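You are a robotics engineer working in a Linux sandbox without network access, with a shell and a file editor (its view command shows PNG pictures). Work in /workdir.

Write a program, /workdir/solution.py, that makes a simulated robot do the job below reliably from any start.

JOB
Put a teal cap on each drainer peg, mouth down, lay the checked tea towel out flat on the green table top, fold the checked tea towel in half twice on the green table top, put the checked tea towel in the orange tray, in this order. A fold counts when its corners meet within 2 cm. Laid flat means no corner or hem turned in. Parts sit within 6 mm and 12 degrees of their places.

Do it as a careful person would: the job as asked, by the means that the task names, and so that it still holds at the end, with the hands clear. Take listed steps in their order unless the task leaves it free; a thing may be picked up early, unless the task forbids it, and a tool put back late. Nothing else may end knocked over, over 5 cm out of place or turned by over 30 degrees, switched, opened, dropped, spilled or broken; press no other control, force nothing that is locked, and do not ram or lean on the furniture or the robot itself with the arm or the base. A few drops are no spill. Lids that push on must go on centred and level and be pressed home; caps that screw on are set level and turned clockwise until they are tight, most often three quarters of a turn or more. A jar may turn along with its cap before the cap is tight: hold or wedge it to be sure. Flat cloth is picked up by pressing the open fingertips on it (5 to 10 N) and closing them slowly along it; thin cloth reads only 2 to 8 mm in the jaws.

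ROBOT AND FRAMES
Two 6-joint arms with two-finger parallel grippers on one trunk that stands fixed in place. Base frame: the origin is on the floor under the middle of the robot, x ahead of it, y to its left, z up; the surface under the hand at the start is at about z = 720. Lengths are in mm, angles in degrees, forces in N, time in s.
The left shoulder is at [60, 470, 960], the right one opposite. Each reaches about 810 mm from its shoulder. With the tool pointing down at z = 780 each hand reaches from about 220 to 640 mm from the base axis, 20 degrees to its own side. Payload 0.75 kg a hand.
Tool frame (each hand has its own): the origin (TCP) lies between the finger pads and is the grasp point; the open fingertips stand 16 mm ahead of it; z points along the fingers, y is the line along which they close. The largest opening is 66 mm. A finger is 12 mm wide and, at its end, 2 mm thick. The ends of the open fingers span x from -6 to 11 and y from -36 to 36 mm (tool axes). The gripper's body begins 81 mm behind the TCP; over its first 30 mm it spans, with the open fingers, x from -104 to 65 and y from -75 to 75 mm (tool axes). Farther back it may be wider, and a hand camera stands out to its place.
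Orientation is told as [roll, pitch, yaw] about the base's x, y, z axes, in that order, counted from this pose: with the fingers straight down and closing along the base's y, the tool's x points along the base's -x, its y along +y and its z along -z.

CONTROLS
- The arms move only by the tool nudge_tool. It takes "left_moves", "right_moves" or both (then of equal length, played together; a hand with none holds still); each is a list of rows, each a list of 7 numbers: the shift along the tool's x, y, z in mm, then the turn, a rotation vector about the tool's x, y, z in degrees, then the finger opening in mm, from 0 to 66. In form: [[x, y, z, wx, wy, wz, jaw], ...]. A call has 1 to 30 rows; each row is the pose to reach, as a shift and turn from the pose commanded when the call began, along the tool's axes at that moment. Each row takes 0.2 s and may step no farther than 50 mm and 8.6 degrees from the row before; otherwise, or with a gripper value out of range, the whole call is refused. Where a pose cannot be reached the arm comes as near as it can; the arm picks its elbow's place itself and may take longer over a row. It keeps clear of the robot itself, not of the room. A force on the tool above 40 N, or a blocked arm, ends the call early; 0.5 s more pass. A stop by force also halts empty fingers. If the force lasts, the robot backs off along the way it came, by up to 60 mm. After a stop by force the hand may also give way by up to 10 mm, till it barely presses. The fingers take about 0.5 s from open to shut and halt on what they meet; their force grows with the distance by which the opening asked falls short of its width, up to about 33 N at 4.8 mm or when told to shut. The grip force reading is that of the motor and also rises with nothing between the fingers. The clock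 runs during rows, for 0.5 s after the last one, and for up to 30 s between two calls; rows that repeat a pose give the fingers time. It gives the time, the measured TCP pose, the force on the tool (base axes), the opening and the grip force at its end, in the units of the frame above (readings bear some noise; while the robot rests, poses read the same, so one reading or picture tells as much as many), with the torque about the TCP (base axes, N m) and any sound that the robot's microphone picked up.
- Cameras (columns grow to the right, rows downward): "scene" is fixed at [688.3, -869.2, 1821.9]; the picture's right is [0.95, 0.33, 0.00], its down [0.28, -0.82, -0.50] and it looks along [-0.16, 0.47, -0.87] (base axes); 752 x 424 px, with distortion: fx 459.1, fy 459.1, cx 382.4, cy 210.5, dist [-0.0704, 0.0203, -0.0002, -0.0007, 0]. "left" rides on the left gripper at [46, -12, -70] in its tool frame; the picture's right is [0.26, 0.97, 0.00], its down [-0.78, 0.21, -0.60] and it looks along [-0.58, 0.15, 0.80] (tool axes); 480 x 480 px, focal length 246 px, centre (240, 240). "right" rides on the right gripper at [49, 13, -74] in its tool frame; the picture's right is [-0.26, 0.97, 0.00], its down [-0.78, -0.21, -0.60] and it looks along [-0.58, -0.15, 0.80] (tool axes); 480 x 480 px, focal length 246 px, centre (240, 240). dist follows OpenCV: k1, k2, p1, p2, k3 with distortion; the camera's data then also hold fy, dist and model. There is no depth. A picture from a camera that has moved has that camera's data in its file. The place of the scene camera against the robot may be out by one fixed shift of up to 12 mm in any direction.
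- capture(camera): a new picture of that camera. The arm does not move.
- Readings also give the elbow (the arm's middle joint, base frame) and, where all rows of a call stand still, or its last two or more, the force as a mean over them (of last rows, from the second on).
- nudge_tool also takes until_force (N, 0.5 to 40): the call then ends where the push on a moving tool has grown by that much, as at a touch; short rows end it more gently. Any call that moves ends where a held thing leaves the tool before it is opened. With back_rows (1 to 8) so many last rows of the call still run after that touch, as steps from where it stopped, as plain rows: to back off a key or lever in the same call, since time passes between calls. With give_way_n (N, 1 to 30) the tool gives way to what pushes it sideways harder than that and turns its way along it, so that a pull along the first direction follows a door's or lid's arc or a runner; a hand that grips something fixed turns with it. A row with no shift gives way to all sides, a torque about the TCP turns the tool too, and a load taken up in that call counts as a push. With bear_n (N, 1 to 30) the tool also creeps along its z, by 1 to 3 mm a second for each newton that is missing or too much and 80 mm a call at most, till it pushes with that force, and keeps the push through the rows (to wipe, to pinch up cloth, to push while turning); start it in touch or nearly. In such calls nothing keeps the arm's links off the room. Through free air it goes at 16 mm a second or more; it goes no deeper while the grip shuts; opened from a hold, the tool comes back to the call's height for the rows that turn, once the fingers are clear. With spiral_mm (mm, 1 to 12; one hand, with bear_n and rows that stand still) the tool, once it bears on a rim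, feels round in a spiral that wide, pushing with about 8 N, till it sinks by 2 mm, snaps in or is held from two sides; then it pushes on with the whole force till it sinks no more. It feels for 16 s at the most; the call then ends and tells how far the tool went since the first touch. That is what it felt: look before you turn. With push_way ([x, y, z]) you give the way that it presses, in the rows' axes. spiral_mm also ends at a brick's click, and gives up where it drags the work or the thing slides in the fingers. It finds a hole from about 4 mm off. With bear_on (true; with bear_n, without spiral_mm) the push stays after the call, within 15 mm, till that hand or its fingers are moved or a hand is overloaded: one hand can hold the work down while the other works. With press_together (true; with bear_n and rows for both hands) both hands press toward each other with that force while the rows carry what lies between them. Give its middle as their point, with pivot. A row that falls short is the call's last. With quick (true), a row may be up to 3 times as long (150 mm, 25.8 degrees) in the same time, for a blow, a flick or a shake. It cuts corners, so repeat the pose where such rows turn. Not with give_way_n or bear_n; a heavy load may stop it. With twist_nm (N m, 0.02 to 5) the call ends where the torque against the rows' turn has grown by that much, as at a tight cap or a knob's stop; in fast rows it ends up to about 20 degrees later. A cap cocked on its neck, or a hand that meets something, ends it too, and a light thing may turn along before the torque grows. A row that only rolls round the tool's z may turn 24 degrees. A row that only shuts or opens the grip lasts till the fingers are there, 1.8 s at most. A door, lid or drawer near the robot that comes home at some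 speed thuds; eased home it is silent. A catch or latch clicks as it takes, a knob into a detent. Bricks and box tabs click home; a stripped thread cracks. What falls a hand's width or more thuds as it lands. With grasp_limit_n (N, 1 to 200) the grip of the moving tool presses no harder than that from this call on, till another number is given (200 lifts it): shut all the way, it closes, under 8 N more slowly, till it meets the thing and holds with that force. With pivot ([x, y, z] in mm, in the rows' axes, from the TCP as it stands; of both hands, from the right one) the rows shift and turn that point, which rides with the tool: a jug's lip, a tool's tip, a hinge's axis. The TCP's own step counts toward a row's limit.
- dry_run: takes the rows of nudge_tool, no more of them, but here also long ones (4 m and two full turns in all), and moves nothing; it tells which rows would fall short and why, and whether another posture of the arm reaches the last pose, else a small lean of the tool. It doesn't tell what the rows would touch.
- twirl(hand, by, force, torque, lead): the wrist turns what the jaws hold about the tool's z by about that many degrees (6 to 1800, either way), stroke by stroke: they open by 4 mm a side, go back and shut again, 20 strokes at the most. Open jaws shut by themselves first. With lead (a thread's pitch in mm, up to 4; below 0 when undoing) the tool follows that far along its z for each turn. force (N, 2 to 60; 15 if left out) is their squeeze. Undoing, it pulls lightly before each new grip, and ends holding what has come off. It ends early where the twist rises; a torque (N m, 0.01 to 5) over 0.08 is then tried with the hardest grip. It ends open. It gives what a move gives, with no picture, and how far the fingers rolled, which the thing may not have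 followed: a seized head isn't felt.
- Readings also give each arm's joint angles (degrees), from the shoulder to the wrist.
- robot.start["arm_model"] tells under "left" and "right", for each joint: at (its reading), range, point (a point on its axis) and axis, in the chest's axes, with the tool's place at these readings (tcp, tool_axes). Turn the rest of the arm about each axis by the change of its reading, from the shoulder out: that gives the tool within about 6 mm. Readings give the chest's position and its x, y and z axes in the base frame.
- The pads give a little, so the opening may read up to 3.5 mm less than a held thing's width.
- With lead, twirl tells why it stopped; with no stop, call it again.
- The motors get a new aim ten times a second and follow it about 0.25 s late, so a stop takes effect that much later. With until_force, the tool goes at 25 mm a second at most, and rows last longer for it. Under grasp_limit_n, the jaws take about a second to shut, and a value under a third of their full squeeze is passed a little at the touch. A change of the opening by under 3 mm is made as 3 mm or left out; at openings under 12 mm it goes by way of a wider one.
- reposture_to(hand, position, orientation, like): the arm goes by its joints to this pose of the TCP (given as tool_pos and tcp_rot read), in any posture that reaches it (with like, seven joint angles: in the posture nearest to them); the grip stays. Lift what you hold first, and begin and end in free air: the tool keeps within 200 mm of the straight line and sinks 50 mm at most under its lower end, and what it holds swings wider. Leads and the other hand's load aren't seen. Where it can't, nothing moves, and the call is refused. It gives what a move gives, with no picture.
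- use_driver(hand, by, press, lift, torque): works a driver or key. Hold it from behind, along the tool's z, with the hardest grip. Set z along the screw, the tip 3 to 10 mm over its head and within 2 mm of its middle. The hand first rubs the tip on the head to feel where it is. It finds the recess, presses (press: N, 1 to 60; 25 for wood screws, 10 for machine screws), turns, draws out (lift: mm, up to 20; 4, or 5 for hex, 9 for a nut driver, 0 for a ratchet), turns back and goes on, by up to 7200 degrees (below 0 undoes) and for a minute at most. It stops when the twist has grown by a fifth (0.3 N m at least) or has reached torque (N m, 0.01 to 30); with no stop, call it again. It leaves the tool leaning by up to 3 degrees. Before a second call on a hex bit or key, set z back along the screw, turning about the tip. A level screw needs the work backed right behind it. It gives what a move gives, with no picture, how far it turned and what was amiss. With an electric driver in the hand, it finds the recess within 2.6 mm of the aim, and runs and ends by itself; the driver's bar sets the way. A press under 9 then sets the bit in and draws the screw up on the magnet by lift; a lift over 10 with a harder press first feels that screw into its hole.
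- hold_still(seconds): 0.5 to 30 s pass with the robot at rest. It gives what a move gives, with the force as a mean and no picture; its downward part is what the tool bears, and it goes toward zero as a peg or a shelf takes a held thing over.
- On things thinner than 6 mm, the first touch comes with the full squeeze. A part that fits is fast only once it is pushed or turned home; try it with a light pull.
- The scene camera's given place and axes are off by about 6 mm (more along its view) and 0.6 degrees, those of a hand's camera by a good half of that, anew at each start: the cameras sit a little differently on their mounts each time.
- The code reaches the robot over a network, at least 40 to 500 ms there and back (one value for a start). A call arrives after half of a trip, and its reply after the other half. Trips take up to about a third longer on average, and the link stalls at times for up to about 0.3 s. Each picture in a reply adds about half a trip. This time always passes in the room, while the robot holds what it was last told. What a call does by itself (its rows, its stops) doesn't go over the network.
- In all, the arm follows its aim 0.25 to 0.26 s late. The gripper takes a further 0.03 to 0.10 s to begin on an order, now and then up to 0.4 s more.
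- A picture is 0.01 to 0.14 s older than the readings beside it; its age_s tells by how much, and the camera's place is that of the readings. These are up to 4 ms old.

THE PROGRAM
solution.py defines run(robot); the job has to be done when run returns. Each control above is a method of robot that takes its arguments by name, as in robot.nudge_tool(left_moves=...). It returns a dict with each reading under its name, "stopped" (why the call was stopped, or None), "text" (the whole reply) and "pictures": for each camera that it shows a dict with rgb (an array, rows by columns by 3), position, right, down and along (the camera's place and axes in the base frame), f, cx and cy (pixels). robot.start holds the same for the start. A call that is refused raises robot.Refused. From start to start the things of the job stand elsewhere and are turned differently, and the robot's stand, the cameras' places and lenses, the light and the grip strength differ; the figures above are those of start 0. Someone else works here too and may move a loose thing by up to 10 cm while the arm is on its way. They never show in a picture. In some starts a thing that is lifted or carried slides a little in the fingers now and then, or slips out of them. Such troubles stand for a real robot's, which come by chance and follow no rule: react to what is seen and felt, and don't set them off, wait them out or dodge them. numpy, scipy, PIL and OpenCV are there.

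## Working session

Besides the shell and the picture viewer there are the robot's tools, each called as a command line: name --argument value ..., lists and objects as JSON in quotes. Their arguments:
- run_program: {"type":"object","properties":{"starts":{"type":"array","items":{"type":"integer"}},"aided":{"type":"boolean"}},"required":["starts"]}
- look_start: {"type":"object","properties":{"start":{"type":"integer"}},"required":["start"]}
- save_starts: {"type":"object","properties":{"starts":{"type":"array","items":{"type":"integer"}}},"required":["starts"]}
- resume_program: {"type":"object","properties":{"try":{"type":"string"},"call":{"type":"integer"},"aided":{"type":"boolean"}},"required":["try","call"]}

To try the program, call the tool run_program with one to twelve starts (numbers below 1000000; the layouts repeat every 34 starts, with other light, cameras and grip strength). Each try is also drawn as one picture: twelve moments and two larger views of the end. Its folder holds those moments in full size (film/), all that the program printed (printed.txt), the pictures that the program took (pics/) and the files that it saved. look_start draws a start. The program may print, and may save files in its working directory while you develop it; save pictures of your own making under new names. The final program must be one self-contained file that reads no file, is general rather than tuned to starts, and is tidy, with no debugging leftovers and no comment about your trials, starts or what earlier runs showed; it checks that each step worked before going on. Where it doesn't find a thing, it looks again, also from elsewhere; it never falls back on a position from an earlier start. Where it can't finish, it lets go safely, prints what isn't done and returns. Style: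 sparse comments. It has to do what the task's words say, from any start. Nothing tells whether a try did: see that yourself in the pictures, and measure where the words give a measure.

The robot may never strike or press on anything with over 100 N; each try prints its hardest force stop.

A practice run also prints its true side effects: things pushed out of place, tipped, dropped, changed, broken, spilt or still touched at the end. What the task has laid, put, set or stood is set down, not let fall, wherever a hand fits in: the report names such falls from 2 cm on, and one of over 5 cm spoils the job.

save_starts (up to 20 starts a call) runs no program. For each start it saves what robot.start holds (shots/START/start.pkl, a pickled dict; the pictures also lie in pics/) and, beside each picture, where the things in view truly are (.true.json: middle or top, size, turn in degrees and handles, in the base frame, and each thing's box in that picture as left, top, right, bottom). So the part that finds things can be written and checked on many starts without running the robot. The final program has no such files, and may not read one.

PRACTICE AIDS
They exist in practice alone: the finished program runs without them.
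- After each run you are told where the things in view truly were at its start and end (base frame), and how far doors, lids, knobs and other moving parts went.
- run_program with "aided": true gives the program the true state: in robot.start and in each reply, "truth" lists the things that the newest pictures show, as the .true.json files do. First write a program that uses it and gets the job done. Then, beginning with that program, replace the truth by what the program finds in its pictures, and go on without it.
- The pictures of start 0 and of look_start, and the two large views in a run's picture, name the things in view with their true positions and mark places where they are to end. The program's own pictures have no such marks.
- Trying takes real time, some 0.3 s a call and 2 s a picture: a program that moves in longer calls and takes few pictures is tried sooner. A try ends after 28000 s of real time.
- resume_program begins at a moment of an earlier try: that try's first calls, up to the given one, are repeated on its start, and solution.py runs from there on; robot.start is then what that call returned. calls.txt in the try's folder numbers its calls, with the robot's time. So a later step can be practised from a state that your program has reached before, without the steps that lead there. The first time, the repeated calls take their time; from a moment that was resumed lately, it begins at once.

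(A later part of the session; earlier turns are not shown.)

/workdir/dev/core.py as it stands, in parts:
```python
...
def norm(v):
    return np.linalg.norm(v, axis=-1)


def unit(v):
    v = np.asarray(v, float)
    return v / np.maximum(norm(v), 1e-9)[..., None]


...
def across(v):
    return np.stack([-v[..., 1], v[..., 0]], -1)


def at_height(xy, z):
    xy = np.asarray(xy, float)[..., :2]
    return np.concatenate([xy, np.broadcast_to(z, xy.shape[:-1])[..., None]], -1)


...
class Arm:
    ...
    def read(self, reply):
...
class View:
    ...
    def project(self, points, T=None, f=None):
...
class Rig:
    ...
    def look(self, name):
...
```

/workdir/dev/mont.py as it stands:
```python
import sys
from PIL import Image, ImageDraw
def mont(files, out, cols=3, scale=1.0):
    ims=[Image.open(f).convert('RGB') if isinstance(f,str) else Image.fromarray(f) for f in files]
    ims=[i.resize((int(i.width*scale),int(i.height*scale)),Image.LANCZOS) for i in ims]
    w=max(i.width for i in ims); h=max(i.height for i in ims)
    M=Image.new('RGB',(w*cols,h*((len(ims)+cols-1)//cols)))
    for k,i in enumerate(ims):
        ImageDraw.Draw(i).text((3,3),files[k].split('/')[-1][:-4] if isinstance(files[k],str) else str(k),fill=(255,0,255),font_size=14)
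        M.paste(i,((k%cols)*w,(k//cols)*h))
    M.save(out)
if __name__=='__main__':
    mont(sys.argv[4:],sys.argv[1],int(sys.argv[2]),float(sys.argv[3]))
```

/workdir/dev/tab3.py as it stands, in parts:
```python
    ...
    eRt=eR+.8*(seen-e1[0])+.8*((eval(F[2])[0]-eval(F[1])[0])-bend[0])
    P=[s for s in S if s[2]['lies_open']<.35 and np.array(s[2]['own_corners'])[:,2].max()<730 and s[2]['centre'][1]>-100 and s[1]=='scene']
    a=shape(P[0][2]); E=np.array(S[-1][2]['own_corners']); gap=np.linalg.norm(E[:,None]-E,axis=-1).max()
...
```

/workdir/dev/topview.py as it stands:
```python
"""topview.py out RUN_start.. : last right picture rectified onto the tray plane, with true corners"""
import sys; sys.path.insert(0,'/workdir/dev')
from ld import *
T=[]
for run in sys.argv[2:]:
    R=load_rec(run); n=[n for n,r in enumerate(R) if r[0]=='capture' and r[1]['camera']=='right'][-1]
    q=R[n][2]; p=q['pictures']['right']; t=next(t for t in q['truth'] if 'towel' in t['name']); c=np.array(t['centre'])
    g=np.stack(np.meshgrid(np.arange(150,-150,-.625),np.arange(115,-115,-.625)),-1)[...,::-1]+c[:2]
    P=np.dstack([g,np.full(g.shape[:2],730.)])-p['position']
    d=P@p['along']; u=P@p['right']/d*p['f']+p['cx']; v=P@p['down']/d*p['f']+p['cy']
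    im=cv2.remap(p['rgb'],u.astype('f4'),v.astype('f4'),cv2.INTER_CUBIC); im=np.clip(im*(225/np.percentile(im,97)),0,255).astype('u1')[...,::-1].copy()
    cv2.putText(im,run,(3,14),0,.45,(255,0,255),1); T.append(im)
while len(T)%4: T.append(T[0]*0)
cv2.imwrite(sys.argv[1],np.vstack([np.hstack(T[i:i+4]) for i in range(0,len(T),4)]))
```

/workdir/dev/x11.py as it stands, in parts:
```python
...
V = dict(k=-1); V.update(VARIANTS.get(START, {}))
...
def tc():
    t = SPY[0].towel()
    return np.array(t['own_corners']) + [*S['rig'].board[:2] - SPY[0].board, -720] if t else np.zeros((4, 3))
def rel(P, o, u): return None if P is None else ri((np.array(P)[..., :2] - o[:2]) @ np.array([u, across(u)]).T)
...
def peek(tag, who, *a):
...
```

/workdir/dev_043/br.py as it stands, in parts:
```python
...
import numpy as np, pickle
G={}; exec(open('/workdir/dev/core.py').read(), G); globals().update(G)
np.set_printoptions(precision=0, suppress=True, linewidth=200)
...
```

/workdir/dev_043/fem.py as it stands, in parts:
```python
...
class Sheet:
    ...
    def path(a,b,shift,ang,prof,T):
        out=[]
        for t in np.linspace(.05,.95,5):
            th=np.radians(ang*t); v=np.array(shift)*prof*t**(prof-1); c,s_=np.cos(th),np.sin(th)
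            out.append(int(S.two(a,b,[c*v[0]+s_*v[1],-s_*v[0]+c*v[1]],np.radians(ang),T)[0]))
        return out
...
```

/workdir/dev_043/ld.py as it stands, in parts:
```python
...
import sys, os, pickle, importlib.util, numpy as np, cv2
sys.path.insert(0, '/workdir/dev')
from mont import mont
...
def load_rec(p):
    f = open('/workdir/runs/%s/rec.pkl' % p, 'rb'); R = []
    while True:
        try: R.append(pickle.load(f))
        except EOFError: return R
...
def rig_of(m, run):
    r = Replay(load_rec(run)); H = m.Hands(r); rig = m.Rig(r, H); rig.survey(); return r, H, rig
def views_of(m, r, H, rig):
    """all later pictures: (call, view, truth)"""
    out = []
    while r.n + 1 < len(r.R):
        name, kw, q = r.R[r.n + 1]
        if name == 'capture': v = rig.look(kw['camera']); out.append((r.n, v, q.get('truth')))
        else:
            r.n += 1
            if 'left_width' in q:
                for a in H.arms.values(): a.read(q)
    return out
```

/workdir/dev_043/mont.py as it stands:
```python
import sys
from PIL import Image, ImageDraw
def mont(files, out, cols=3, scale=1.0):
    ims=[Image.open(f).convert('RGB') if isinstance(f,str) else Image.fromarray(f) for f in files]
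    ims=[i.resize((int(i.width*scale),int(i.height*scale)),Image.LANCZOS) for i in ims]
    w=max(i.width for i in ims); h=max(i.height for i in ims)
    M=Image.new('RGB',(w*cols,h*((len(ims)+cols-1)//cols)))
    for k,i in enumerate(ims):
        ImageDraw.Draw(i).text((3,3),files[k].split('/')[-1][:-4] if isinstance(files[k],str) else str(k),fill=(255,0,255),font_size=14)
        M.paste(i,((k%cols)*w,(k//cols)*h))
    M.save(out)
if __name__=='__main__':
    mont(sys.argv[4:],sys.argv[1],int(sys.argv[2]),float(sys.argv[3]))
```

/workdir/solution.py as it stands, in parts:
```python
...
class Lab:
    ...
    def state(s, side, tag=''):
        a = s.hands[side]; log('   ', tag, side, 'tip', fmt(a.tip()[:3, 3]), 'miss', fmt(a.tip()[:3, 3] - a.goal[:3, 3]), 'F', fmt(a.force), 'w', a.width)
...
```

```bash
cd /workdir && export OMP_NUM_THREADS=1 && sed -n '/^class View/,/^class Plan/p' dev/core.py | head -120; sed -n '/^class Rig/,/def calibrate/p' dev/core.py | head -70; python3 dev/pics.py ls 063_start250
```

```text
class View:
    """One picture, with its camera's pose and its colours sorted."""

    def __init__(self, name, picture, arm=None):
        self.name, self.arm = name, arm
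        self.rgb = picture['rgb']
        axes = np.c_[picture['right'], picture['down'], picture['along']]
        self.given = frame(picture['position'], Rotation.from_matrix(axes).as_matrix())
        self.T = self.given
        self.given_f = self.f = np.array([picture['f'], picture.get('fy', picture['f'])], float)
        self.centre = np.array([picture['cx'], picture['cy']]) - .5
        self.dist = np.array(picture.get('dist', np.zeros(5)), float)
        self.hidden = np.zeros(self.rgb.shape[:2], bool)
        if arm:
            self.q, self.width = arm.q.copy(), arm.width
        self.smooth = cv2.GaussianBlur(self.rgb.astype(np.float32), (0, 0), 1.)
        self.sort_colours()

    def sort_colours(self):
        r, g, b = np.moveaxis(np.log(self.smooth + 4), -1, 0)
        self.verdant, self.cool = 2 * g - r - b, b - r
        self.bright = self.smooth.max(2)
        felt = (self.verdant > .5) & (np.abs(self.cool - .15) < .4) & (self.bright > 30)
        self.felt_bright = 80.
        if felt.sum() > 4000:
            self.cool = self.cool - np.median(self.cool[felt]) + .17
            self.felt_bright = np.median(self.bright[felt])
        self.green = (self.verdant > .4) & (np.abs(self.cool - .13) < .33) & (self.bright > 15)
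        self.teal = (self.verdant > .55) & (self.cool > .5) & (self.bright > 25)
        self.orange = (self.cool < -1.) & (self.verdant < .5) & (self.bright > 40)
        self.wood = (self.cool < -.3) & (self.cool > -1.05) & (np.abs(self.verdant - .2) < .25) & (self.bright > 40)
        self.pale = (self.cool > -.45) & (np.abs(self.verdant) < .27) & (self.bright > .5 * self.felt_bright)
        self.blue = (self.cool > .22) & (self.verdant < .25) & (self.bright > .6 * self.felt_bright)

    def project(self, points, T=None, f=None):
        T = self.T if T is None else T
        local = (np.asarray(points, float) - T[:3, 3]) @ T[:3, :3]
        flat = local[..., :2] / np.maximum(local[..., 2:], 1.)
        if self.dist.any():
            k1, k2, p1, p2, k3 = self.dist
            x, y = flat[..., 0], flat[..., 1]
            r2 = np.minimum(x * x + y * y, 2.)
            tangential = np.stack([2 * p1 * x * y + p2 * (r2 + 2 * x * x), p1 * (r2 + 2 * y * y) + 2 * p2 * x * y], -1)
            flat = flat * (1 + r2 * (k1 + r2 * (k2 + r2 * k3)))[..., None] + tangential
        return flat * (self.f if f is None else f) + self.centre

    def rays(self, uv):
        flat = (np.asarray(uv, float) - self.centre) / self.f
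        if self.dist.any():
            flat = cv2.undistortPoints(flat.reshape(-1, 1, 2), np.eye(3), self.dist).reshape(flat.shape)
        return at_height(flat, 1.) @ self.T[:3, :3].T

    def ground(self, uv, z=TABLE_Z):
        rays = self.rays(uv)
        return (self.T[:3, 3] + rays * ((z - self.T[2, 3]) / np.minimum(rays[..., 2:], -1e-3)))[..., :2]

    def sees(self, points):
        ahead = (np.asarray(points) - self.T[:3, 3]) @ self.T[:3, 2] > 10
        return ahead & (sample(self.hidden.astype(np.float32), self.project(points), 1.) < .01)

    def normals(self, points, ways, T=None):
        uv = self.project(points, T)
        return uv, across(unit(self.project(points + ways, T) - uv))

    def mask_fingers(self):
        T = self.arm.mount @ nudged(self.arm.mount_error)
        mask = np.zeros(self.hidden.shape, np.uint8)
        for sign in (-1, 1):
            uv = self.project(finger_points(FINGER_HULL, sign, self.width), T)
            cv2.fillConvexPoly(mask, cv2.convexHull(np.clip(uv, -9000, 9000).astype(np.int32)), 1)
        mask[int(.86 * len(mask)):] = 1
        self.hidden = morph(mask, cv2.MORPH_DILATE, 2)

    def mask_arm(self, arm):
        mask = np.zeros(self.hidden.shape, np.uint8)
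        for lump in arm.bulk():
            ahead = (lump - self.T[:3, 3]) @ self.T[:3, 2] > 15
            if ahead.sum() > 2:
                uv = np.clip(self.project(lump[ahead]), -9000, 9000)
                cv2.fillConvexPoly(mask, cv2.convexHull(uv.astype(np.int32)), 1)
        self.hidden = self.hidden | morph(mask, cv2.MORPH_DILATE, 2)


class Plan:
class Rig:
    """Finds the table, the draining board and the true poses of arms and cameras from the edges they show."""
    ARM_SPREAD = [.7, .7, .7, 3, 2, 3, 4, 4, 4, .4, .4, .4, .3, .3, .3]
    MOUNT_SPREAD = [5, 5, 5, .35, .35, .35]
    SCENE_SPREAD = [10, 10, 14, .6, .6, .6, 1.]

    def __init__(self, robot, hands):
        self.robot, self.hands = robot, hands
        self.table, self.board, self.tray = np.zeros((3, 3))
        self.scene_error = np.zeros(7)
        self.views, self.finger_edges = [], {}

    def look(self, name):
        picture = self.robot.capture(camera=name)['pictures'][name]
        arm = self.hands.arms.get(name)
        view = View(name, picture, arm)
        if arm:
            view.mount = np.linalg.inv(arm.chain(view.q)[0]) @ view.given
            if arm.mount is None:
                arm.mount = view.mount
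        self.place(view)
        for other in self.hands.arms.values():
            if other is not arm and self.finger_edges:
                view.mask_arm(other)
        return view

    def place(self, view):
        view.T, view.f = self.camera(view, self.packed())
        if view.arm:
            view.mask_fingers()

    def packed(self):
        arms = [np.r_[self.hands[s].error, self.hands[s].mount_error] for s in SIDES]
        return np.r_[arms[0], arms[1], self.scene_error, self.table, self.board]

    def unpack(self, x):
        for side, part in zip(SIDES, (x[:21], x[21:42])):
            self.hands[side].error, self.hands[side].mount_error = part[:15], part[15:]
        self.scene_error, self.table, self.board = x[42:49], x[49:52], x[52:55]

    def camera(self, view, x):
        if not view.arm:
            return view.given @ nudged(x[42:48]), view.given_f * (1 + x[48] / 100)
        part = x[21 * SIDES.index(view.name):]
        return view.arm.true_tool(view.q, part[:15]) @ view.mount @ nudged(part[15:21]), view.given_f

    @staticmethod
    def lines(x):
        """Ends of the table's and the board's edges; seen from above, the green lies on their left."""
        table = at_height(rectangle(x[49:52], TABLE_SIZE), TABLE_Z)
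        board = at_height(rectangle(x[52:55], BOARD_SIZE)[::-1], BOARD_Z)
        return np.r_[table, board], np.r_[np.roll(table, -1, 0), np.roll(board, -1, 0)]

    def outline(self):
        return rectangle(self.table, TABLE_SIZE)

    def guess_table(self, view):
        felt = blobs(morph(view.green, cv2.MORPH_OPEN, 2), 400)
        if not felt:
            return False
        low, high = np.percentile(view.ground(pixels(np.any(felt, 0))), [.1, 99.9], axis=0)
        self.table = np.array([high[0] - TABLE_SIZE[0] / 2, (low[1] + high[1]) / 2, 0.])
        return abs(high[1] - low[1] - TABLE_SIZE[1]) < 90

    def guess_board(self, view):
        wood = pixels((view.wood | view.teal) & ~view.hidden)
        wood = wood[depth_inside(view.ground(wood), self.outline()) > 20].astype(int)
        mask = np.zeros(view.wood.shape, bool)
        mask[wood[:, 1], wood[:, 0]] = True
        for blob in blobs(morph(mask, cv2.MORPH_OPEN, 3), 800):
063_start250 22s 23l 24r 26s 27l 28r 37s 38l 39r 41s 42l 43r 50s 51l 52r 54s 55l 56r 58s 59l 60r 62s 63l 64r 66s 67l 68r 87s 88l 89r 91s 92l 93r 95s 96l 97r 99s 100l 101r 108s 109l 110r 112s 113l 114r 116s 117l 118r 120l 121r 129r 131r 134r 141l 144l 146l 148l 151l 154l 156l 159l 160r 162l 168l 170l 172l 176s 177l 178r 180r 181s 183s 184l 185r 187s 188l 189r 196s 197l 198r 201r 208r 210r 213r 214s 217r 219r 223r 224s 225r
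```

```bash
cd /workdir && export OMP_NUM_THREADS=1 && cat > dev/packview.py <<'E'
"""packview.py out RUN_start.. : packet on the table (last inspect), rectified in the frame of the bottom layer"""
import sys; sys.path.insert(0,'/workdir/dev')
from ld import *
src=''.join(l for l in open('/workdir/dev/core.py') if not l.strip().startswith('peek(')); m=type(sys)('m'); exec(src,m.__dict__)
T=[]
for run in sys.argv[2:]:
    r,H,rig=rig_of(m,run); R=r.R
    tw=lambda n:next((t for t in R[n][2].get('truth') or [] if 'towel' in t['name']),None)
    N=[n for n,x in enumerate(R) if x[0]=='capture' and x[1]['camera']=='scene' and tw(n) and tw(n)['lies_open']<.35 and tw(n)['centre'][1]>-100 and np.array(tw(n)['own_corners'])[:,2].max()<732]
    n0=N[0]; V=[]
    while r.n<n0+2:
        name,kw,q=R[r.n+1]
        if name=='capture' and r.n+1>n0: V.append(rig.look(kw['camera']))
        else:
            r.n+=1
            if q and 'left_width' in q:
                for a in H.arms.values(): a.read(q)
    t=tw(n0); own=np.array(t['own_corners']); C=np.array(t['corners'])[:,:2]
    off=rig.board[:2]-np.array(next(x for x in R[0][2]['truth'] if x['name']=='draining board')['centre'][:2]) if any(x['name']=='draining board' for x in R[0][2]['truth']) else 0
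    o=own[0,:2]; k=np.argmin(m.norm(C-o)); C=np.roll(C,-k,0)
    if m.norm(C[1]-o)<m.norm(C[3]-o): C=C[[0,3,2,1]]
    u=m.unit(C[0]-C[1]+C[3]-C[2]); nn=m.across(u)
    a,b=np.meshgrid(np.arange(-270,30,.625),np.arange(25,-185,-.625))
    P=m.at_height(o+off+a[...,None]*u+b[...,None]*nn,728.)
    for v in V:
        uv=v.project(P).astype('f4'); im=cv2.remap(v.rgb,uv[...,0],uv[...,1],cv2.INTER_CUBIC); im=np.clip(im*(225/np.percentile(im,97)),0,255).astype('u1')[...,::-1].copy()
        cv2.line(im,(432,0),(432,12),(0,0,255)); cv2.line(im,(432,320),(432,335),(0,0,255))
        cv2.putText(im,run+v.name[0],(3,14),0,.45,(255,0,255),1); T.append(im)
while len(T)%4: T.append(T[0]*0)
cv2.imwrite(sys.argv[1],np.vstack([np.hstack(T[i:i+4]) for i in range(0,len(T),4)]))
E
time python3 dev/packview.py v/m.png 063_start{250,258,259,252,249,251,253,257}
```

```text
real	0m43.516s
user	0m42.564s
sys	0m0.895s
```

View /workdir/v/m.png

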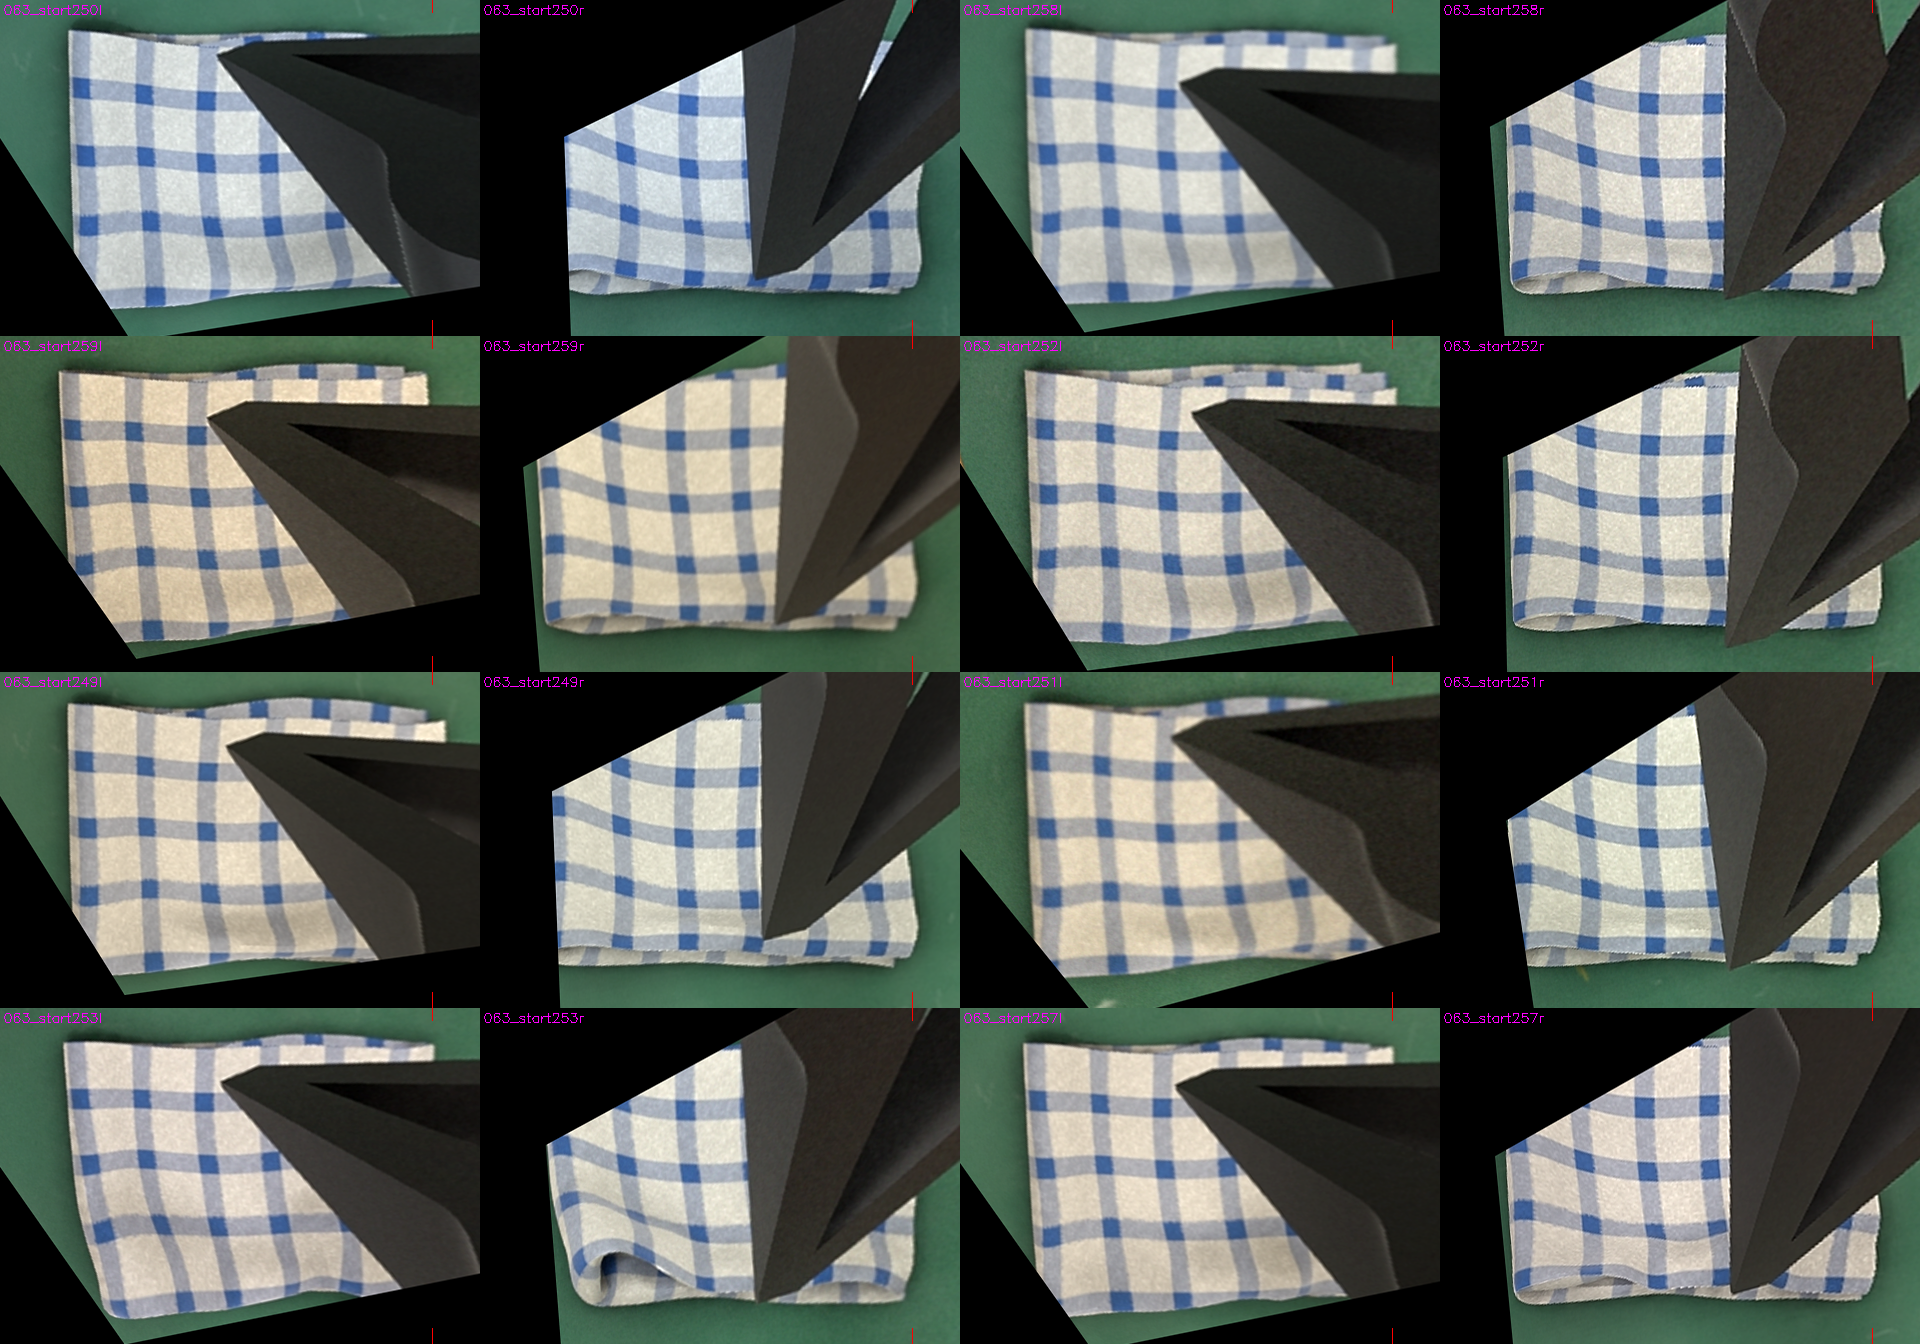

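```bash
cd /workdir && cat dev/snap.py dev/state.py dev/x12.py dev/dbg.py; cat dev/resume.txt | tail -5; ls dev/states; cat build.sh
```

```text
# snap.py TRY method : replays a try offline and dumps the state at the entry of Towel.method
import sys, os, pickle
t, name = sys.argv[1:3]
os.makedirs('/tmp/snap/' + t, exist_ok=True); os.chdir('/tmp/snap/' + t)
G = {'__name__': 'sol'}
exec(compile(open('/workdir/solution.py').read(), 'solution.py', 'exec'), G)
class Fake:
    Refused = ValueError
    old = G['load_rec']('/workdir/runs/%s/rec.pkl' % t); start = old[0][2]
os.makedirs('/workdir/dev/states', exist_ok=True)
G['dump_at'](G['Towel'], name, '/workdir/dev/states/%s_%s.pkl' % (t.split('start')[1], name))
try: G['run'](Fake())
except G['Dumped']: pass

class Pk(pickle.Pickler):
    def persistent_id(s, o):
        if isinstance(o, type) and globals().get(o.__name__) is o and o.__name__ in ('Arm', 'Hands', 'Rig', 'Towel', 'Spatula', 'View', 'Plan', 'Caps'): return o.__name__
        if isinstance(o, Spy): return 'SPY'
class Up(pickle.Unpickler):
    def persistent_load(s, n): return SPY[0] if n == 'SPY' else globals()[n]
class Dumped(BaseException): pass
def dump_at(cls, name, path):
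    def g(self, *a):
        Pk(open(path, 'wb')).dump((self, a, S, SPY[0].board, SPY[0].truth)); print('DUMPED', START, name, SPY[0].n); raise Dumped
    setattr(cls, name, g)
def resumed(robot, path):
    s = Spy.__new__(Spy); s.r = robot; s.start = robot.start; s.Refused = robot.Refused; s.n = 0; s.t = 0; s.old = []; s.jump = None
    s.rec = open('rec.pkl', 'wb'); SPY.append(s)
    self, a, S_, s.board, s.truth = Up(open(path, 'rb')).load(); S.update(S_)
    return self, a

V = dict(k=0., hl=13, jaw=14, dx=0., dn=0., go=10); V.update(VARIANTS.get('all', {})); V.update(VARIANTS.get(START, {}))
def release(self, holds, u):
    for hand, spot, height in ((self.right, holds[1], 21), (self.left, holds[0], V['hl'])):
        way = hand.sign * across(u)
        stance = hand.way(spot, way, 18), 41 - 3 * hand.sign, (174 - 4 * hand.sign) * (hand.arm.tip()[:2, 0] @ u > 0)
        self.hands.move(hand.side, hand.at(spot, height, *stance), 8, settle=1.2 if hand is self.left else 0)
        peek('down', hand)
        self.hands.set_jaws({hand.side: V['jaw']}, 3)
        peek('open', hand)
        k = V['k'] * (hand is self.left)
        self.hands.follow({hand.side: [hand.at(spot - out * way + k * min(out, 36) * u, height + up, *stance) for out, up in ((28, 2), (52, 55))]}, V['go'])
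    peek('laid', self.left)
    raise Dumped
Towel.release = release
@guarded
def run(robot):
    self, (holds, u, far) = resumed(robot, '/workdir/dev/states/%d_land.pkl' % START)
    try: self.land(holds + V['dx'] * u + V['dn'] * across(u), u, far)
    except Dumped: pass
    print(VARIANTS.get('all'), [l.strip().replace(', ', ',') for l in open('log.txt') if l.startswith(('  down', '  open', '  laid'))])
V.setdefault('p', (-16, -5, -2))
def land(self, holds, u, far):
    self.carry(holds, u, [(V['p'][0], 70, 37, 178), (V['p'][1], 34, 42, 178)], 12)
    found = self.close_up(['left'], 722.5).corner_near(far, u + across(u), 25)
    peek('low', self, far, found, u)
    holds = holds + (0 if found is None else found - far)
    self.carry(holds, u, [(V['p'][2], 21, 42, 178)], 8)
    self.release(holds, u)
Towel.land = land


# ---- development only
import os, pickle, time, sys, traceback
np.set_printoptions(precision=1, suppress=True, linewidth=200)
import re
START = int(re.search(r'start(\d+)', os.getcwd()).group(1)) if 'start' in os.getcwd() else -1
FIRST = 0
def log(*a):
    with open('log.txt', 'a') as f: print(*a, file=f)
def load_rec(p):
    f = open(p, 'rb'); R = []
    while True:
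        try: R.append(pickle.load(f))
        except EOFError: return R
class Spy:
    def __init__(s, robot):
        s.r = robot; s.start = robot.start; s.Refused = robot.Refused; s.n = 0; s.t = 0; s.old = []; s.jump = None; s.stage = FIRST
        if type(robot).__name__ == 'Fake':
            s.old = robot.old; s.start = s.old[0][2]
        elif 'arm_model' not in robot.start or robot.start.get('time_s', 0) > 0:
            base, s.stage = [l.split() for l in open('/workdir/dev/resume.txt') if l.split()[0].endswith('start%d' % START)][-1]
            s.old = load_rec('/workdir/runs/%s/rec.pkl' % base)[:20]; s.start = s.old[0][2]; s.jump = robot.start
        s.truth = s.start.get('truth')
        s.board = next((np.array(t['centre'][:2]) for t in s.truth or [] if t['name'] == 'draining board'), None)
        s.rec = open('rec.pkl', 'wb'); pickle.dump(('start', {}, s.start), s.rec)
    def __getattr__(s, name):
        def call(**kw):
            s.n += 1
            if s.n < len(s.old):
                assert s.old[s.n][0] == name and s.old[s.n][1].get('camera') == kw.get('camera'), ('replay differs', s.n, name, s.old[s.n][0])
                q = s.old[s.n][2]
                if s.n == len(s.old) - 1: log('---- live from call', s.n + 1)
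            else:
                q = getattr(s.r, name)(**kw)
            if name == 'capture' and q.get('truth'): s.truth = q['truth']
            s.t = q.get('time_s', s.t)
            if q.get('stopped') or 'short' in q['text'] or 'sound' in q['text']:
                log('   !!', s.n, name, [l[:150] for l in q['text'].split('\n') if not l.startswith(('left_', 'right_', 'chest', 'time_s')) and 'joints allow' not in l])
            pickle.dump((name, kw, q), s.rec); s.rec.flush()
            return q
        return call
    def towel(s):
        return next((t for t in s.truth or [] if 'towel' in t['name']), None)
def save(name, im):
    cv2.imwrite(name + '.jpg', np.ascontiguousarray(im[..., ::-1]), [cv2.IMWRITE_JPEG_QUALITY, 92])
def fmt(a): return np.round(np.array(a, float), 1).tolist()
class Lab:
    def __init__(s, robot):
        s.robot = Spy(robot); s.hands = Hands(s.robot); s.rig = Rig(s.robot, s.hands)
        T = {t['name']: t for t in s.robot.truth}
        s.rig.survey()
        s.off = np.r_[s.rig.board[:2] - T['draining board']['centre'][:2], 0] + [1, 0, 0]
        s.k = 0
    def corners(s):
        return np.array(s.robot.towel()['own_corners']) + s.off
    def snap(s, cam, tag=''):
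        v = s.rig.look(cam); s.k += 1
        im = np.clip(v.rgb * (100 / v.felt_bright), 0, 255).astype(np.uint8)
        save('p%02d_%s' % (s.k, tag), im); return v
    def state(s, side, tag=''):
        a = s.hands[side]; log('   ', tag, side, 'tip', fmt(a.tip()[:3, 3]), 'miss', fmt(a.tip()[:3, 3] - a.goal[:3, 3]), 'F', fmt(a.force), 'w', a.width)
def ortho(views, lo, hi, res=1., z=722.):
    xs, ys = np.arange(hi[0], lo[0], -res), np.arange(hi[1], lo[1], -res)
    P = at_height(np.stack(np.meshgrid(xs, ys, indexing='ij'), -1), z)
    out = np.zeros(P.shape, np.float32); best = np.zeros(P.shape[:2])
    for v in views:
        uv = v.project(P).astype(np.float32)
        d = P - v.T[:3, 3]
        q = v.sees(P) * v.f[0] / norm(d) * np.abs(unit(d)[..., 2]) ** 2
        im = cv2.remap(v.rgb, uv[..., 0], uv[..., 1], cv2.INTER_LINEAR) * (90 / v.felt_bright)
        out[q > best] = im[q > best]; best = np.maximum(q, best)
    return np.clip(out, 0, 255).astype(np.uint8)
def mark(im, lo, hi, res, pts, col=(255, 0, 0)):
    for p in pts:
        cv2.circle(im, (int((hi[1] - p[1]) / res), int((hi[0] - p[0]) / res)), 3, col, 1)
    return im
def guarded(f):
    def run(robot):
        try: f(robot)
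        except Exception: log(' | '.join(l.strip() for l in traceback.format_exc().split('\n') if l.strip() and '^^' not in l and '~~' not in l)[-330:])
    return run
024_start31 3
033_start11 3
038_start11 3
200_land.pkl
203_land.pkl
208_land.pkl
209_land.pkl
#!/bin/bash
cd /workdir/dev; cat "$@" > ../solution.py; python3 -m py_compile ../solution.py; date
```

```bash
cd /workdir && sed -n '/^class Hands/,/^class View/p' dev/core.py; cat dev/dbg2.py
```

```text
class Hands:
    """Moves one or both hands; poses are those of the point between the fingertips."""

    def __init__(self, robot):
        self.robot = robot
        self.arms = {side: Arm(side, robot.start) for side in SIDES}

    def __getitem__(self, side):
        return self.arms[side]

    def send(self, aims, jaws=None, free=True, **options):
        jaws = {s: (jaws or {}).get(s, [self[s].jaw] * len(aims[s])) for s in aims}
        reply = self.robot.nudge_tool(**{s + '_moves': self[s].rows(aims[s], jaws[s]) for s in aims}, **options)
        for side, arm in self.arms.items():
            before = arm.q
            arm.read(reply)
            if side in aims:
                arm.jaw = jaws[side][-1]
                arm.aim = arm.q.copy() if reply['stopped'] else aims[side][-1]
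                if free:
                    lead = np.clip(arm.aim - arm.q, -2 * DEADBAND, 2 * DEADBAND)
                    arm.aim = arm.q + np.where(np.abs(arm.q - before) > .2, (lead + np.sign(lead) * DEADBAND) / 2, lead)
        return reply

    def follow(self, paths, step=30., jaws=None, settle=0.):
        """Runs the hands together through their lists of poses, easing in and out."""
        keys = {s: [self[s].tip()] + list(path) for s, path in paths.items()}
        legs = [max(max(norm(k[i + 1][:3, 3] - k[i][:3, 3]) / step,
                        norm(rotvec(k[i + 1][:3, :3] @ k[i][:3, :3].T)) / 6, 1e-3) for k in keys.values())
                for i in range(len(next(iter(keys.values()))) - 1)]
        marks = np.r_[0, np.cumsum(legs)]
        speeds = np.ones(int(np.ceil(marks[-1])) + 1)
        speeds[[0, -1]] = .5
        places = np.interp(np.cumsum(speeds) / speeds.sum() * marks[-1], marks, np.arange(len(marks)))
        aims = {}
        for side, k in keys.items():
            poses = [blend(k[min(int(t), len(legs) - 1)], k[min(int(t) + 1, len(legs))], t - min(int(t), len(legs) - 1))
                     for t in places]
            aims[side] = self[side].aims(self[side].joint_path(poses))
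        ease = int(max(norm(self[s].tip(a[0])[:3, 3] - self[s].tip(self[s].aim)[:3, 3]) for s, a in aims.items()) / 36)
        aims = {s: [*np.linspace(self[s].aim, a[0], ease + 2)[1:-1], *a] for s, a in aims.items()}
        for i in range(0, len(places) + ease, 30):
            part = {s: a[i:i + 30] for s, a in aims.items()}
            reply = self.send(part, {s: [w] * len(part[s]) for s, w in (jaws or {}).items()})
            astray = max(norm(self[s].tip()[:3, 3] - self[s].tip(part[s][-1])[:3, 3]) for s in part)
            if reply['stopped'] or astray > 45:
                raise Trouble('a move was cut short: %s' % reply['stopped'])
        for side in keys:
            self[side].goal = keys[side][-1]
        if settle:
            self.settle(list(keys), settle)

    def move(self, side, goal, step=30., jaw=None, settle=0.):
        self.follow({side: [goal]}, step, None if jaw is None else {side: jaw}, settle)

    def settle(self, sides, within):
        for _ in range(5):
            aims = {}
            for arm in map(self.arms.get, sides):
                off = (arm.goal[:3, 3] - arm.tip()[:3, 3]) * [1, 1, .5]
                if norm(off) > within:
                    miss = arm.joint_path([shifted(arm.tip(), off)])[0] - arm.q
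                    lead = np.sign(miss) * np.maximum(np.sign(miss) * (arm.aim - arm.q), .6 * DEADBAND)
                    aims[arm.side] = [np.where(np.abs(miss) > .07, arm.q + miss + lead, arm.aim)] * 2
            if not aims:
                return
            self.send(aims)

    def press(self, goals, force):
        """Lowers the fingertips onto the goals and leaves them pressing down there."""
        aims = {}
        for side, goal in goals.items():
            arm = self[side]
            way = [blend(arm.tip(), goal, t) for t in (.3, .6, .85, 1)]
            aims[side] = arm.aims(arm.joint_path(way))
            aims[side] += [aims[side][-1] + t * arm.strain(aims[side][-1], -force * UP) for t in (.4, .8, 1, 1)]
            arm.goal = goal
        return self.send(aims, free=False)

    def drag(self, paths, forces, jaws=None):
        """Runs the hands through one pose a row, each pressing down with its force; False if they were stopped."""
        aims = {s: [q + self[s].strain(q, -forces[s] * UP) for q in self[s].aims(self[s].joint_path(path + path[-1:]))]
                for s, path in paths.items()}
        for i in range(0, len(next(iter(aims.values()))), 30):
            widths = {s: [*w, w[-1]][i:i + 30] for s, w in (jaws or {}).items()}
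            if self.send({s: a[i:i + 30] for s, a in aims.items()}, widths, free=False)['stopped']:
                return False
        return True

    def rise(self, sides, by):
        self.follow({s: [shifted(self[s].tip(), by * UP)] for s in sides}, 15)

    def park(self, *sides):
        self.follow({s: [self[s].parked] for s in sides}, 40, dict.fromkeys(sides, 66))

    def set_jaws(self, widths, rows=1, free=True, **options):
        aims = {s: [self[s].aim] * (rows + 1) for s in widths}
        jaws = {s: [*np.linspace(self[s].jaw, w, rows + 1)[1:], w] for s, w in widths.items()}
        return self.send(aims, jaws, free, **options)

    def set_down(self):
        """Lowers what the hands hold till it touches, and opens them."""
        aims = {}
        for side, arm in self.arms.items():
            if arm.jaw == 0 and arm.width > 1:
                T = arm.tip()
                room = max(min(T[2, 3], apply(T, BODY)[:, 2].min()) - TABLE_Z - 6, 0)
                aims[side] = arm.aims(arm.joint_path([arm.eased(shifted(T, -h * UP)) for h in np.linspace(0, room, 20)]))
        if aims:
            self.send(aims, until_force=15)
            self.set_jaws({s: min(self[s].width + 20, 66) for s in aims}, 3)

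    def back_out(self):
        """Draws the fingers out along their length and lifts the hands."""
        backs = {s: arm.tip() @ frame([0, 0, -40]) for s, arm in self.arms.items() if arm.tip()[2, 3] < 840}
        if backs:
            self.follow({s: [self[s].eased(shifted(T, h * UP)) for h in (10, 110)] for s, T in backs.items()}, 15)

    def unwind(self):
        """Parks the hands by their joints, however the wrists are turned."""
        paths = {s: np.linspace(arm.q, arm.solve(arm.parked, arm.rest), 60) for s, arm in self.arms.items()}
        for part in (slice(30), slice(30, 60)):
            self.send({s: path[part] for s, path in paths.items()}, {s: [66] * 30 for s in paths})


# ---------------------------------------------------------------- pictures

def finger_points(local, sign, width):
    return (np.array(local, float) + [0, width / 2, 0]) * [1, sign, 1]


def finger_outline(width):
    """Points on the edges of the fingers that the hand's camera sees against the room, and their directions."""
    edges = [([8.3, 3, 16], [17.1, 19, -25], np.linspace(.08, .6, 12)),
             ([-1, 0, 16], [8.3, 0, 16], np.linspace(.2, .8, 6)),
             ([-20.5, 5, -40], [-1, 0, 16], np.linspace(.1, .95, 16))]
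    points, ways = [], []
    for sign, (a, b, shares) in itertools.product((-1, 1), edges):
        a, b = finger_points([a, b], sign, width)
        points += [a + t * (b - a) for t in shares]
        ways += [-sign * unit(b - a)] * len(shares)
    return np.array(points), np.array(ways)


FINGER_HULL = [[-2, -1, 17], [9.3, -1, 17], [9.3, 4, 17], [19, 20, -25], [24, 32, -48], [22, 45, -52],
               [-29, 5, -60], [-29, 50, -60], [-25, 0, -75]]


class View:

SPY = []; LAST = 9
def ri(a): return np.round(np.array(a, float)).astype(int).tolist() if np.isfinite(np.array(a, float)).all() else str(np.round(a))
def truth_line(kind):
    s = SPY[0]
    if not s.truth: return ''
    if kind == 'caps':
        return [ri(t['centre']) + ([t['tilt']] if t.get('tilt') else []) for t in s.truth if 'bottle' in t['name']]
    t = s.towel()
    if not t: return 'no towel'
    C = np.array(t['own_corners']); d = lambda a, b: int(round(norm(C[a] - C[b])))
    P = [d(0, 3), d(1, 2), d(0, 1), d(3, 2), d(0, 2), d(1, 3)]
    if t['lies_open'] > .8: return 'flat %s top %d %s' % (ri(C.mean(0)[:2]), t['top_z'] - 720, P)
    if P[2] > 300:
        u = unit(C[1] + C[2] - C[0] - C[3])[:2]; M = np.array([u, across(u)])
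        return 'strip %s %d top %d gaps %s %s len %d' % (ri(C.mean(0) - [0, 0, 720]), bearing(u), t['top_z'] - 720, ri(M @ (C[0] - C[3])[:2]), ri(M @ (C[1] - C[2])[:2]), P[2])
    return 'at %s %s open %.2f top %d max %d' % (ri(C.mean(0) - [0, 0, 720]), ri(C - C.mean(0)), t['lies_open'], t['top_z'] - 720, max(P))
def trace(cls, name, show=lambda s, a, r: ''):
    f = getattr(cls, name)
    def g(self, *a, **k):
        r = f(self, *a, **k)
        msg = show(self, a, r)
        if msg is not None: log(SPY[0].n, name, msg)
        return r
    setattr(cls, name, g)
def show_inspect(s, a, r):
    return truth_line('towel')
old_cloth = Cloth.__init__
def new_cloth(self, views, rig, *a, **k):
    old_cloth(self, views, rig, *a, **k); self.views = views
Cloth.__init__ = new_cloth
def snap_cloth(s, a, r):
    lo, hi = np.array([200., -330]), np.array([740., 480])
    if r.points[:, 1].mean() < -250: lo[1], hi[1] = -700, 110
    save('c%03d' % SPY[0].n, ortho(r.views, lo, hi, 1.4))
    return show_inspect(s, a, r)
exec(open('/workdir/dev/traces.py').read())
real_run = run
@guarded
def run(robot):
    SPY.append(Spy(robot)); real_run(SPY[0]); log('END', SPY[0].t, truth_line('towel'))

old_steps = steps
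def steps(hands, rig):
    all_ = old_steps(hands, rig); S['rig'] = rig
    return all_[:1] + all_[1 + FIRST:1 + LAST]
```

```bash
cd /workdir && python3 - <<'E'
import sys; sys.path.insert(0,'/workdir/dev')
from ld import *
T=[]
for s in (250,258,259,249,251,257):
    R=load_rec('063_start%d'%s); N=[n for n,r in enumerate(R) if r[0]=='capture' and r[1]['camera']=='right']
    for n in N[-7:-4]:
        im=R[n][2]['pictures']['right']['rgb']; im=np.clip(im*(215/np.percentile(im,97)),0,255).astype('u1')[...,::-1]
        im=cv2.rotate(cv2.resize(im[60:420,0:360],(320,320)),cv2.ROTATE_90_COUNTERCLOCKWISE).copy(); cv2.putText(im,'%d:%d'%(s,n),(3,14),0,.45,(255,0,255),1); T.append(im)
cv2.imwrite('v/m.png',np.vstack([np.hstack(T[i*3:i*3+3]+T[9+i*3:12+i*3]) for i in range(3)]))
E
```

```text
(no output)
```

View /workdir/v/m.png

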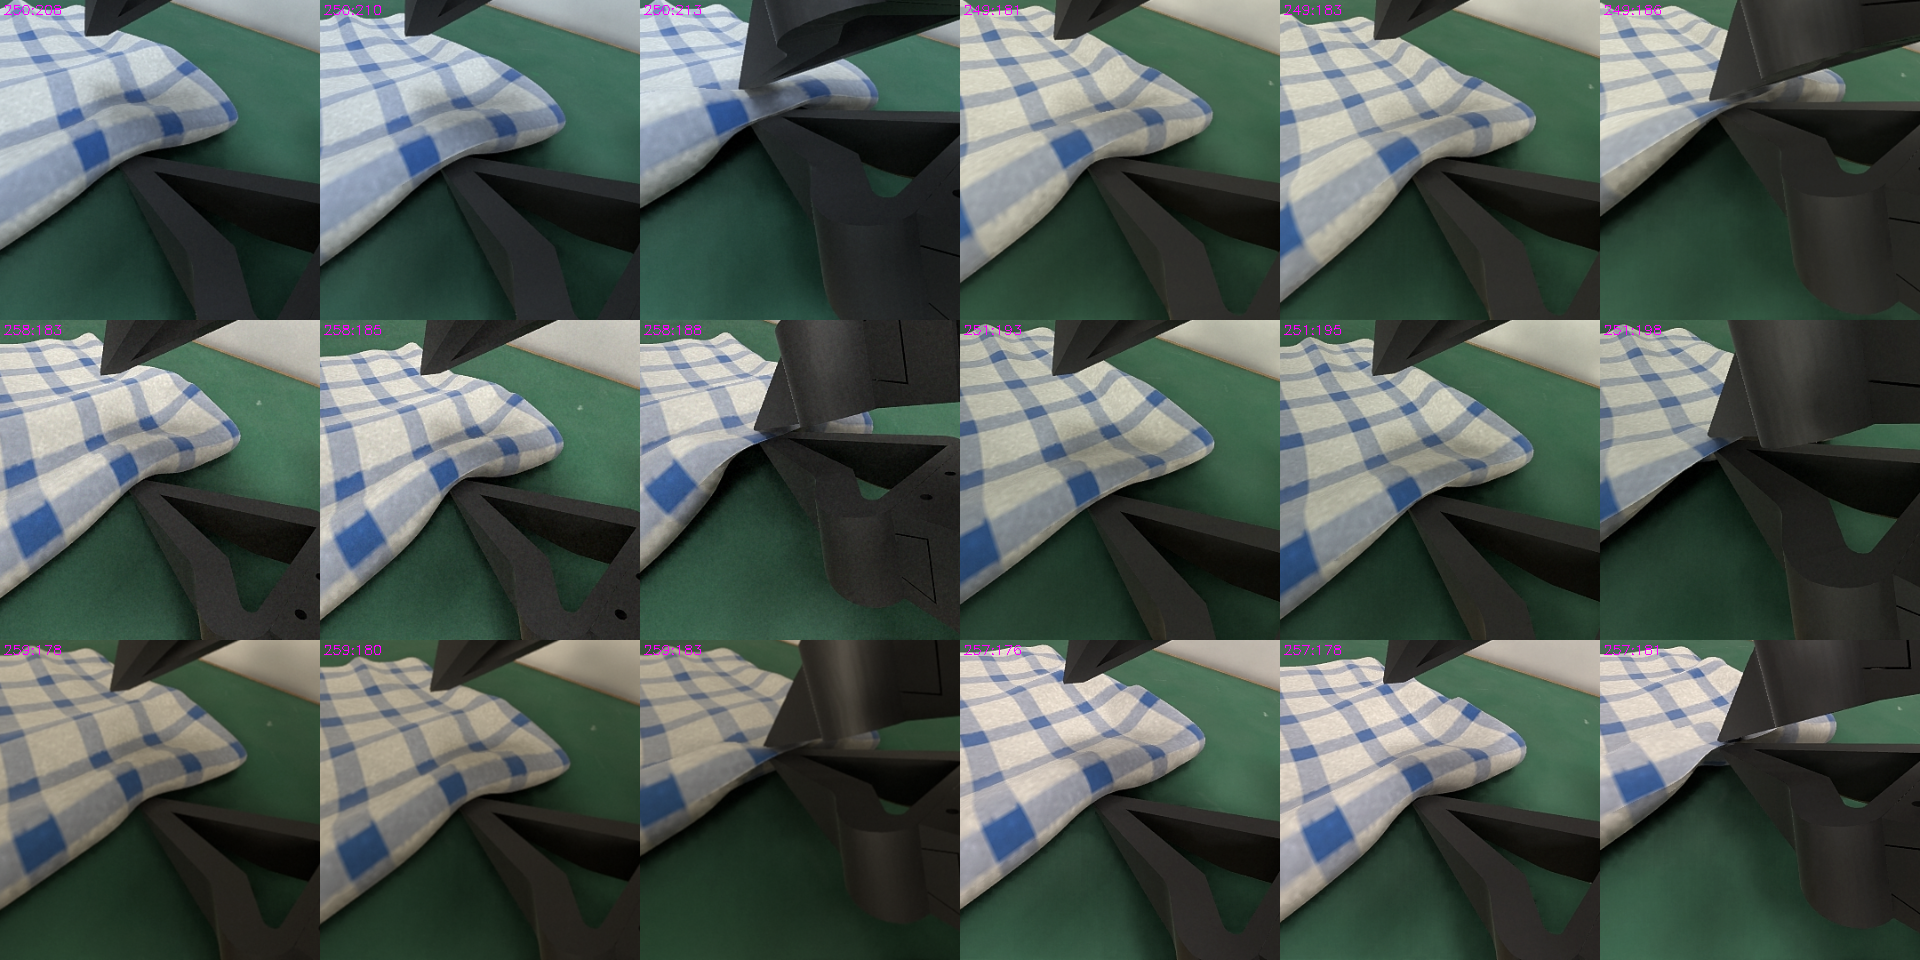

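```bash
cd /workdir && export OMP_NUM_THREADS=1
cat > dev/snap2.py <<'E'
# snap2.py TRY : replays a try offline and dumps the state before the packet's scoop
import sys, os, pickle
t = sys.argv[1]
os.makedirs('/tmp/snap/' + t, exist_ok=True); os.chdir('/tmp/snap/' + t)
G = {'__name__': 'sol'}
exec(compile(open('/workdir/runs/%s/solution.py' % t).read() + open('/workdir/dev/state.py').read(), 'solution.py', 'exec'), G)
class Fake:
    Refused = ValueError
    old = G['load_rec']('/workdir/runs/%s/rec.pkl' % t); start = old[0][2]
old, oldp = G['Spatula'].scoop, G['Towel'].take_packet
box = []
def tp(self): box.append(self); return oldp(self)
def scoop(self, *a):
    if not box: return old(self, *a)
    G['Pk'](open('/workdir/dev/states/%s_scoop.pkl' % t.split('start')[1], 'wb')).dump((box[0], a, G['S'], G['SPY'][0].board, G['SPY'][0].truth)); print('DUMPED', t, G['SPY'][0].n); raise G['Dumped']
G['Spatula'].scoop = scoop; G['Towel'].take_packet = tp
try: G['run'](Fake())
except G['Dumped']: pass
E
(for t in 063_start250 063_start259 059_start219; do python3 dev/snap2.py $t; done) & (for t in 063_start258 063_start249 061_start230; do python3 dev/snap2.py $t; done); wait; grep -n "^BODY" -A3 dev/core.py; cat dev/variants.txt
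```

```text
DUMPED 063_start258 178
DUMPED 063_start250 201
DUMPED 063_start259 171
DUMPED 063_start249 175
Not done: lay the towel flat; fold the towel in half; fold it in half again; put it in the tray (('replay differs', 25, 'capture', 'nudge_tool')).
DUMPED 059_start219 171
19:BODY = np.array(list(itertools.product((-104, 65), (-75, 75), (-81, -111)))) - TIP
20-DEADBAND = np.array([.27, .35, .42, .15, .1, .25])
21-STIFFNESS = np.array([60., 265., 227., 15., 37., 15.])
22-
{}
```

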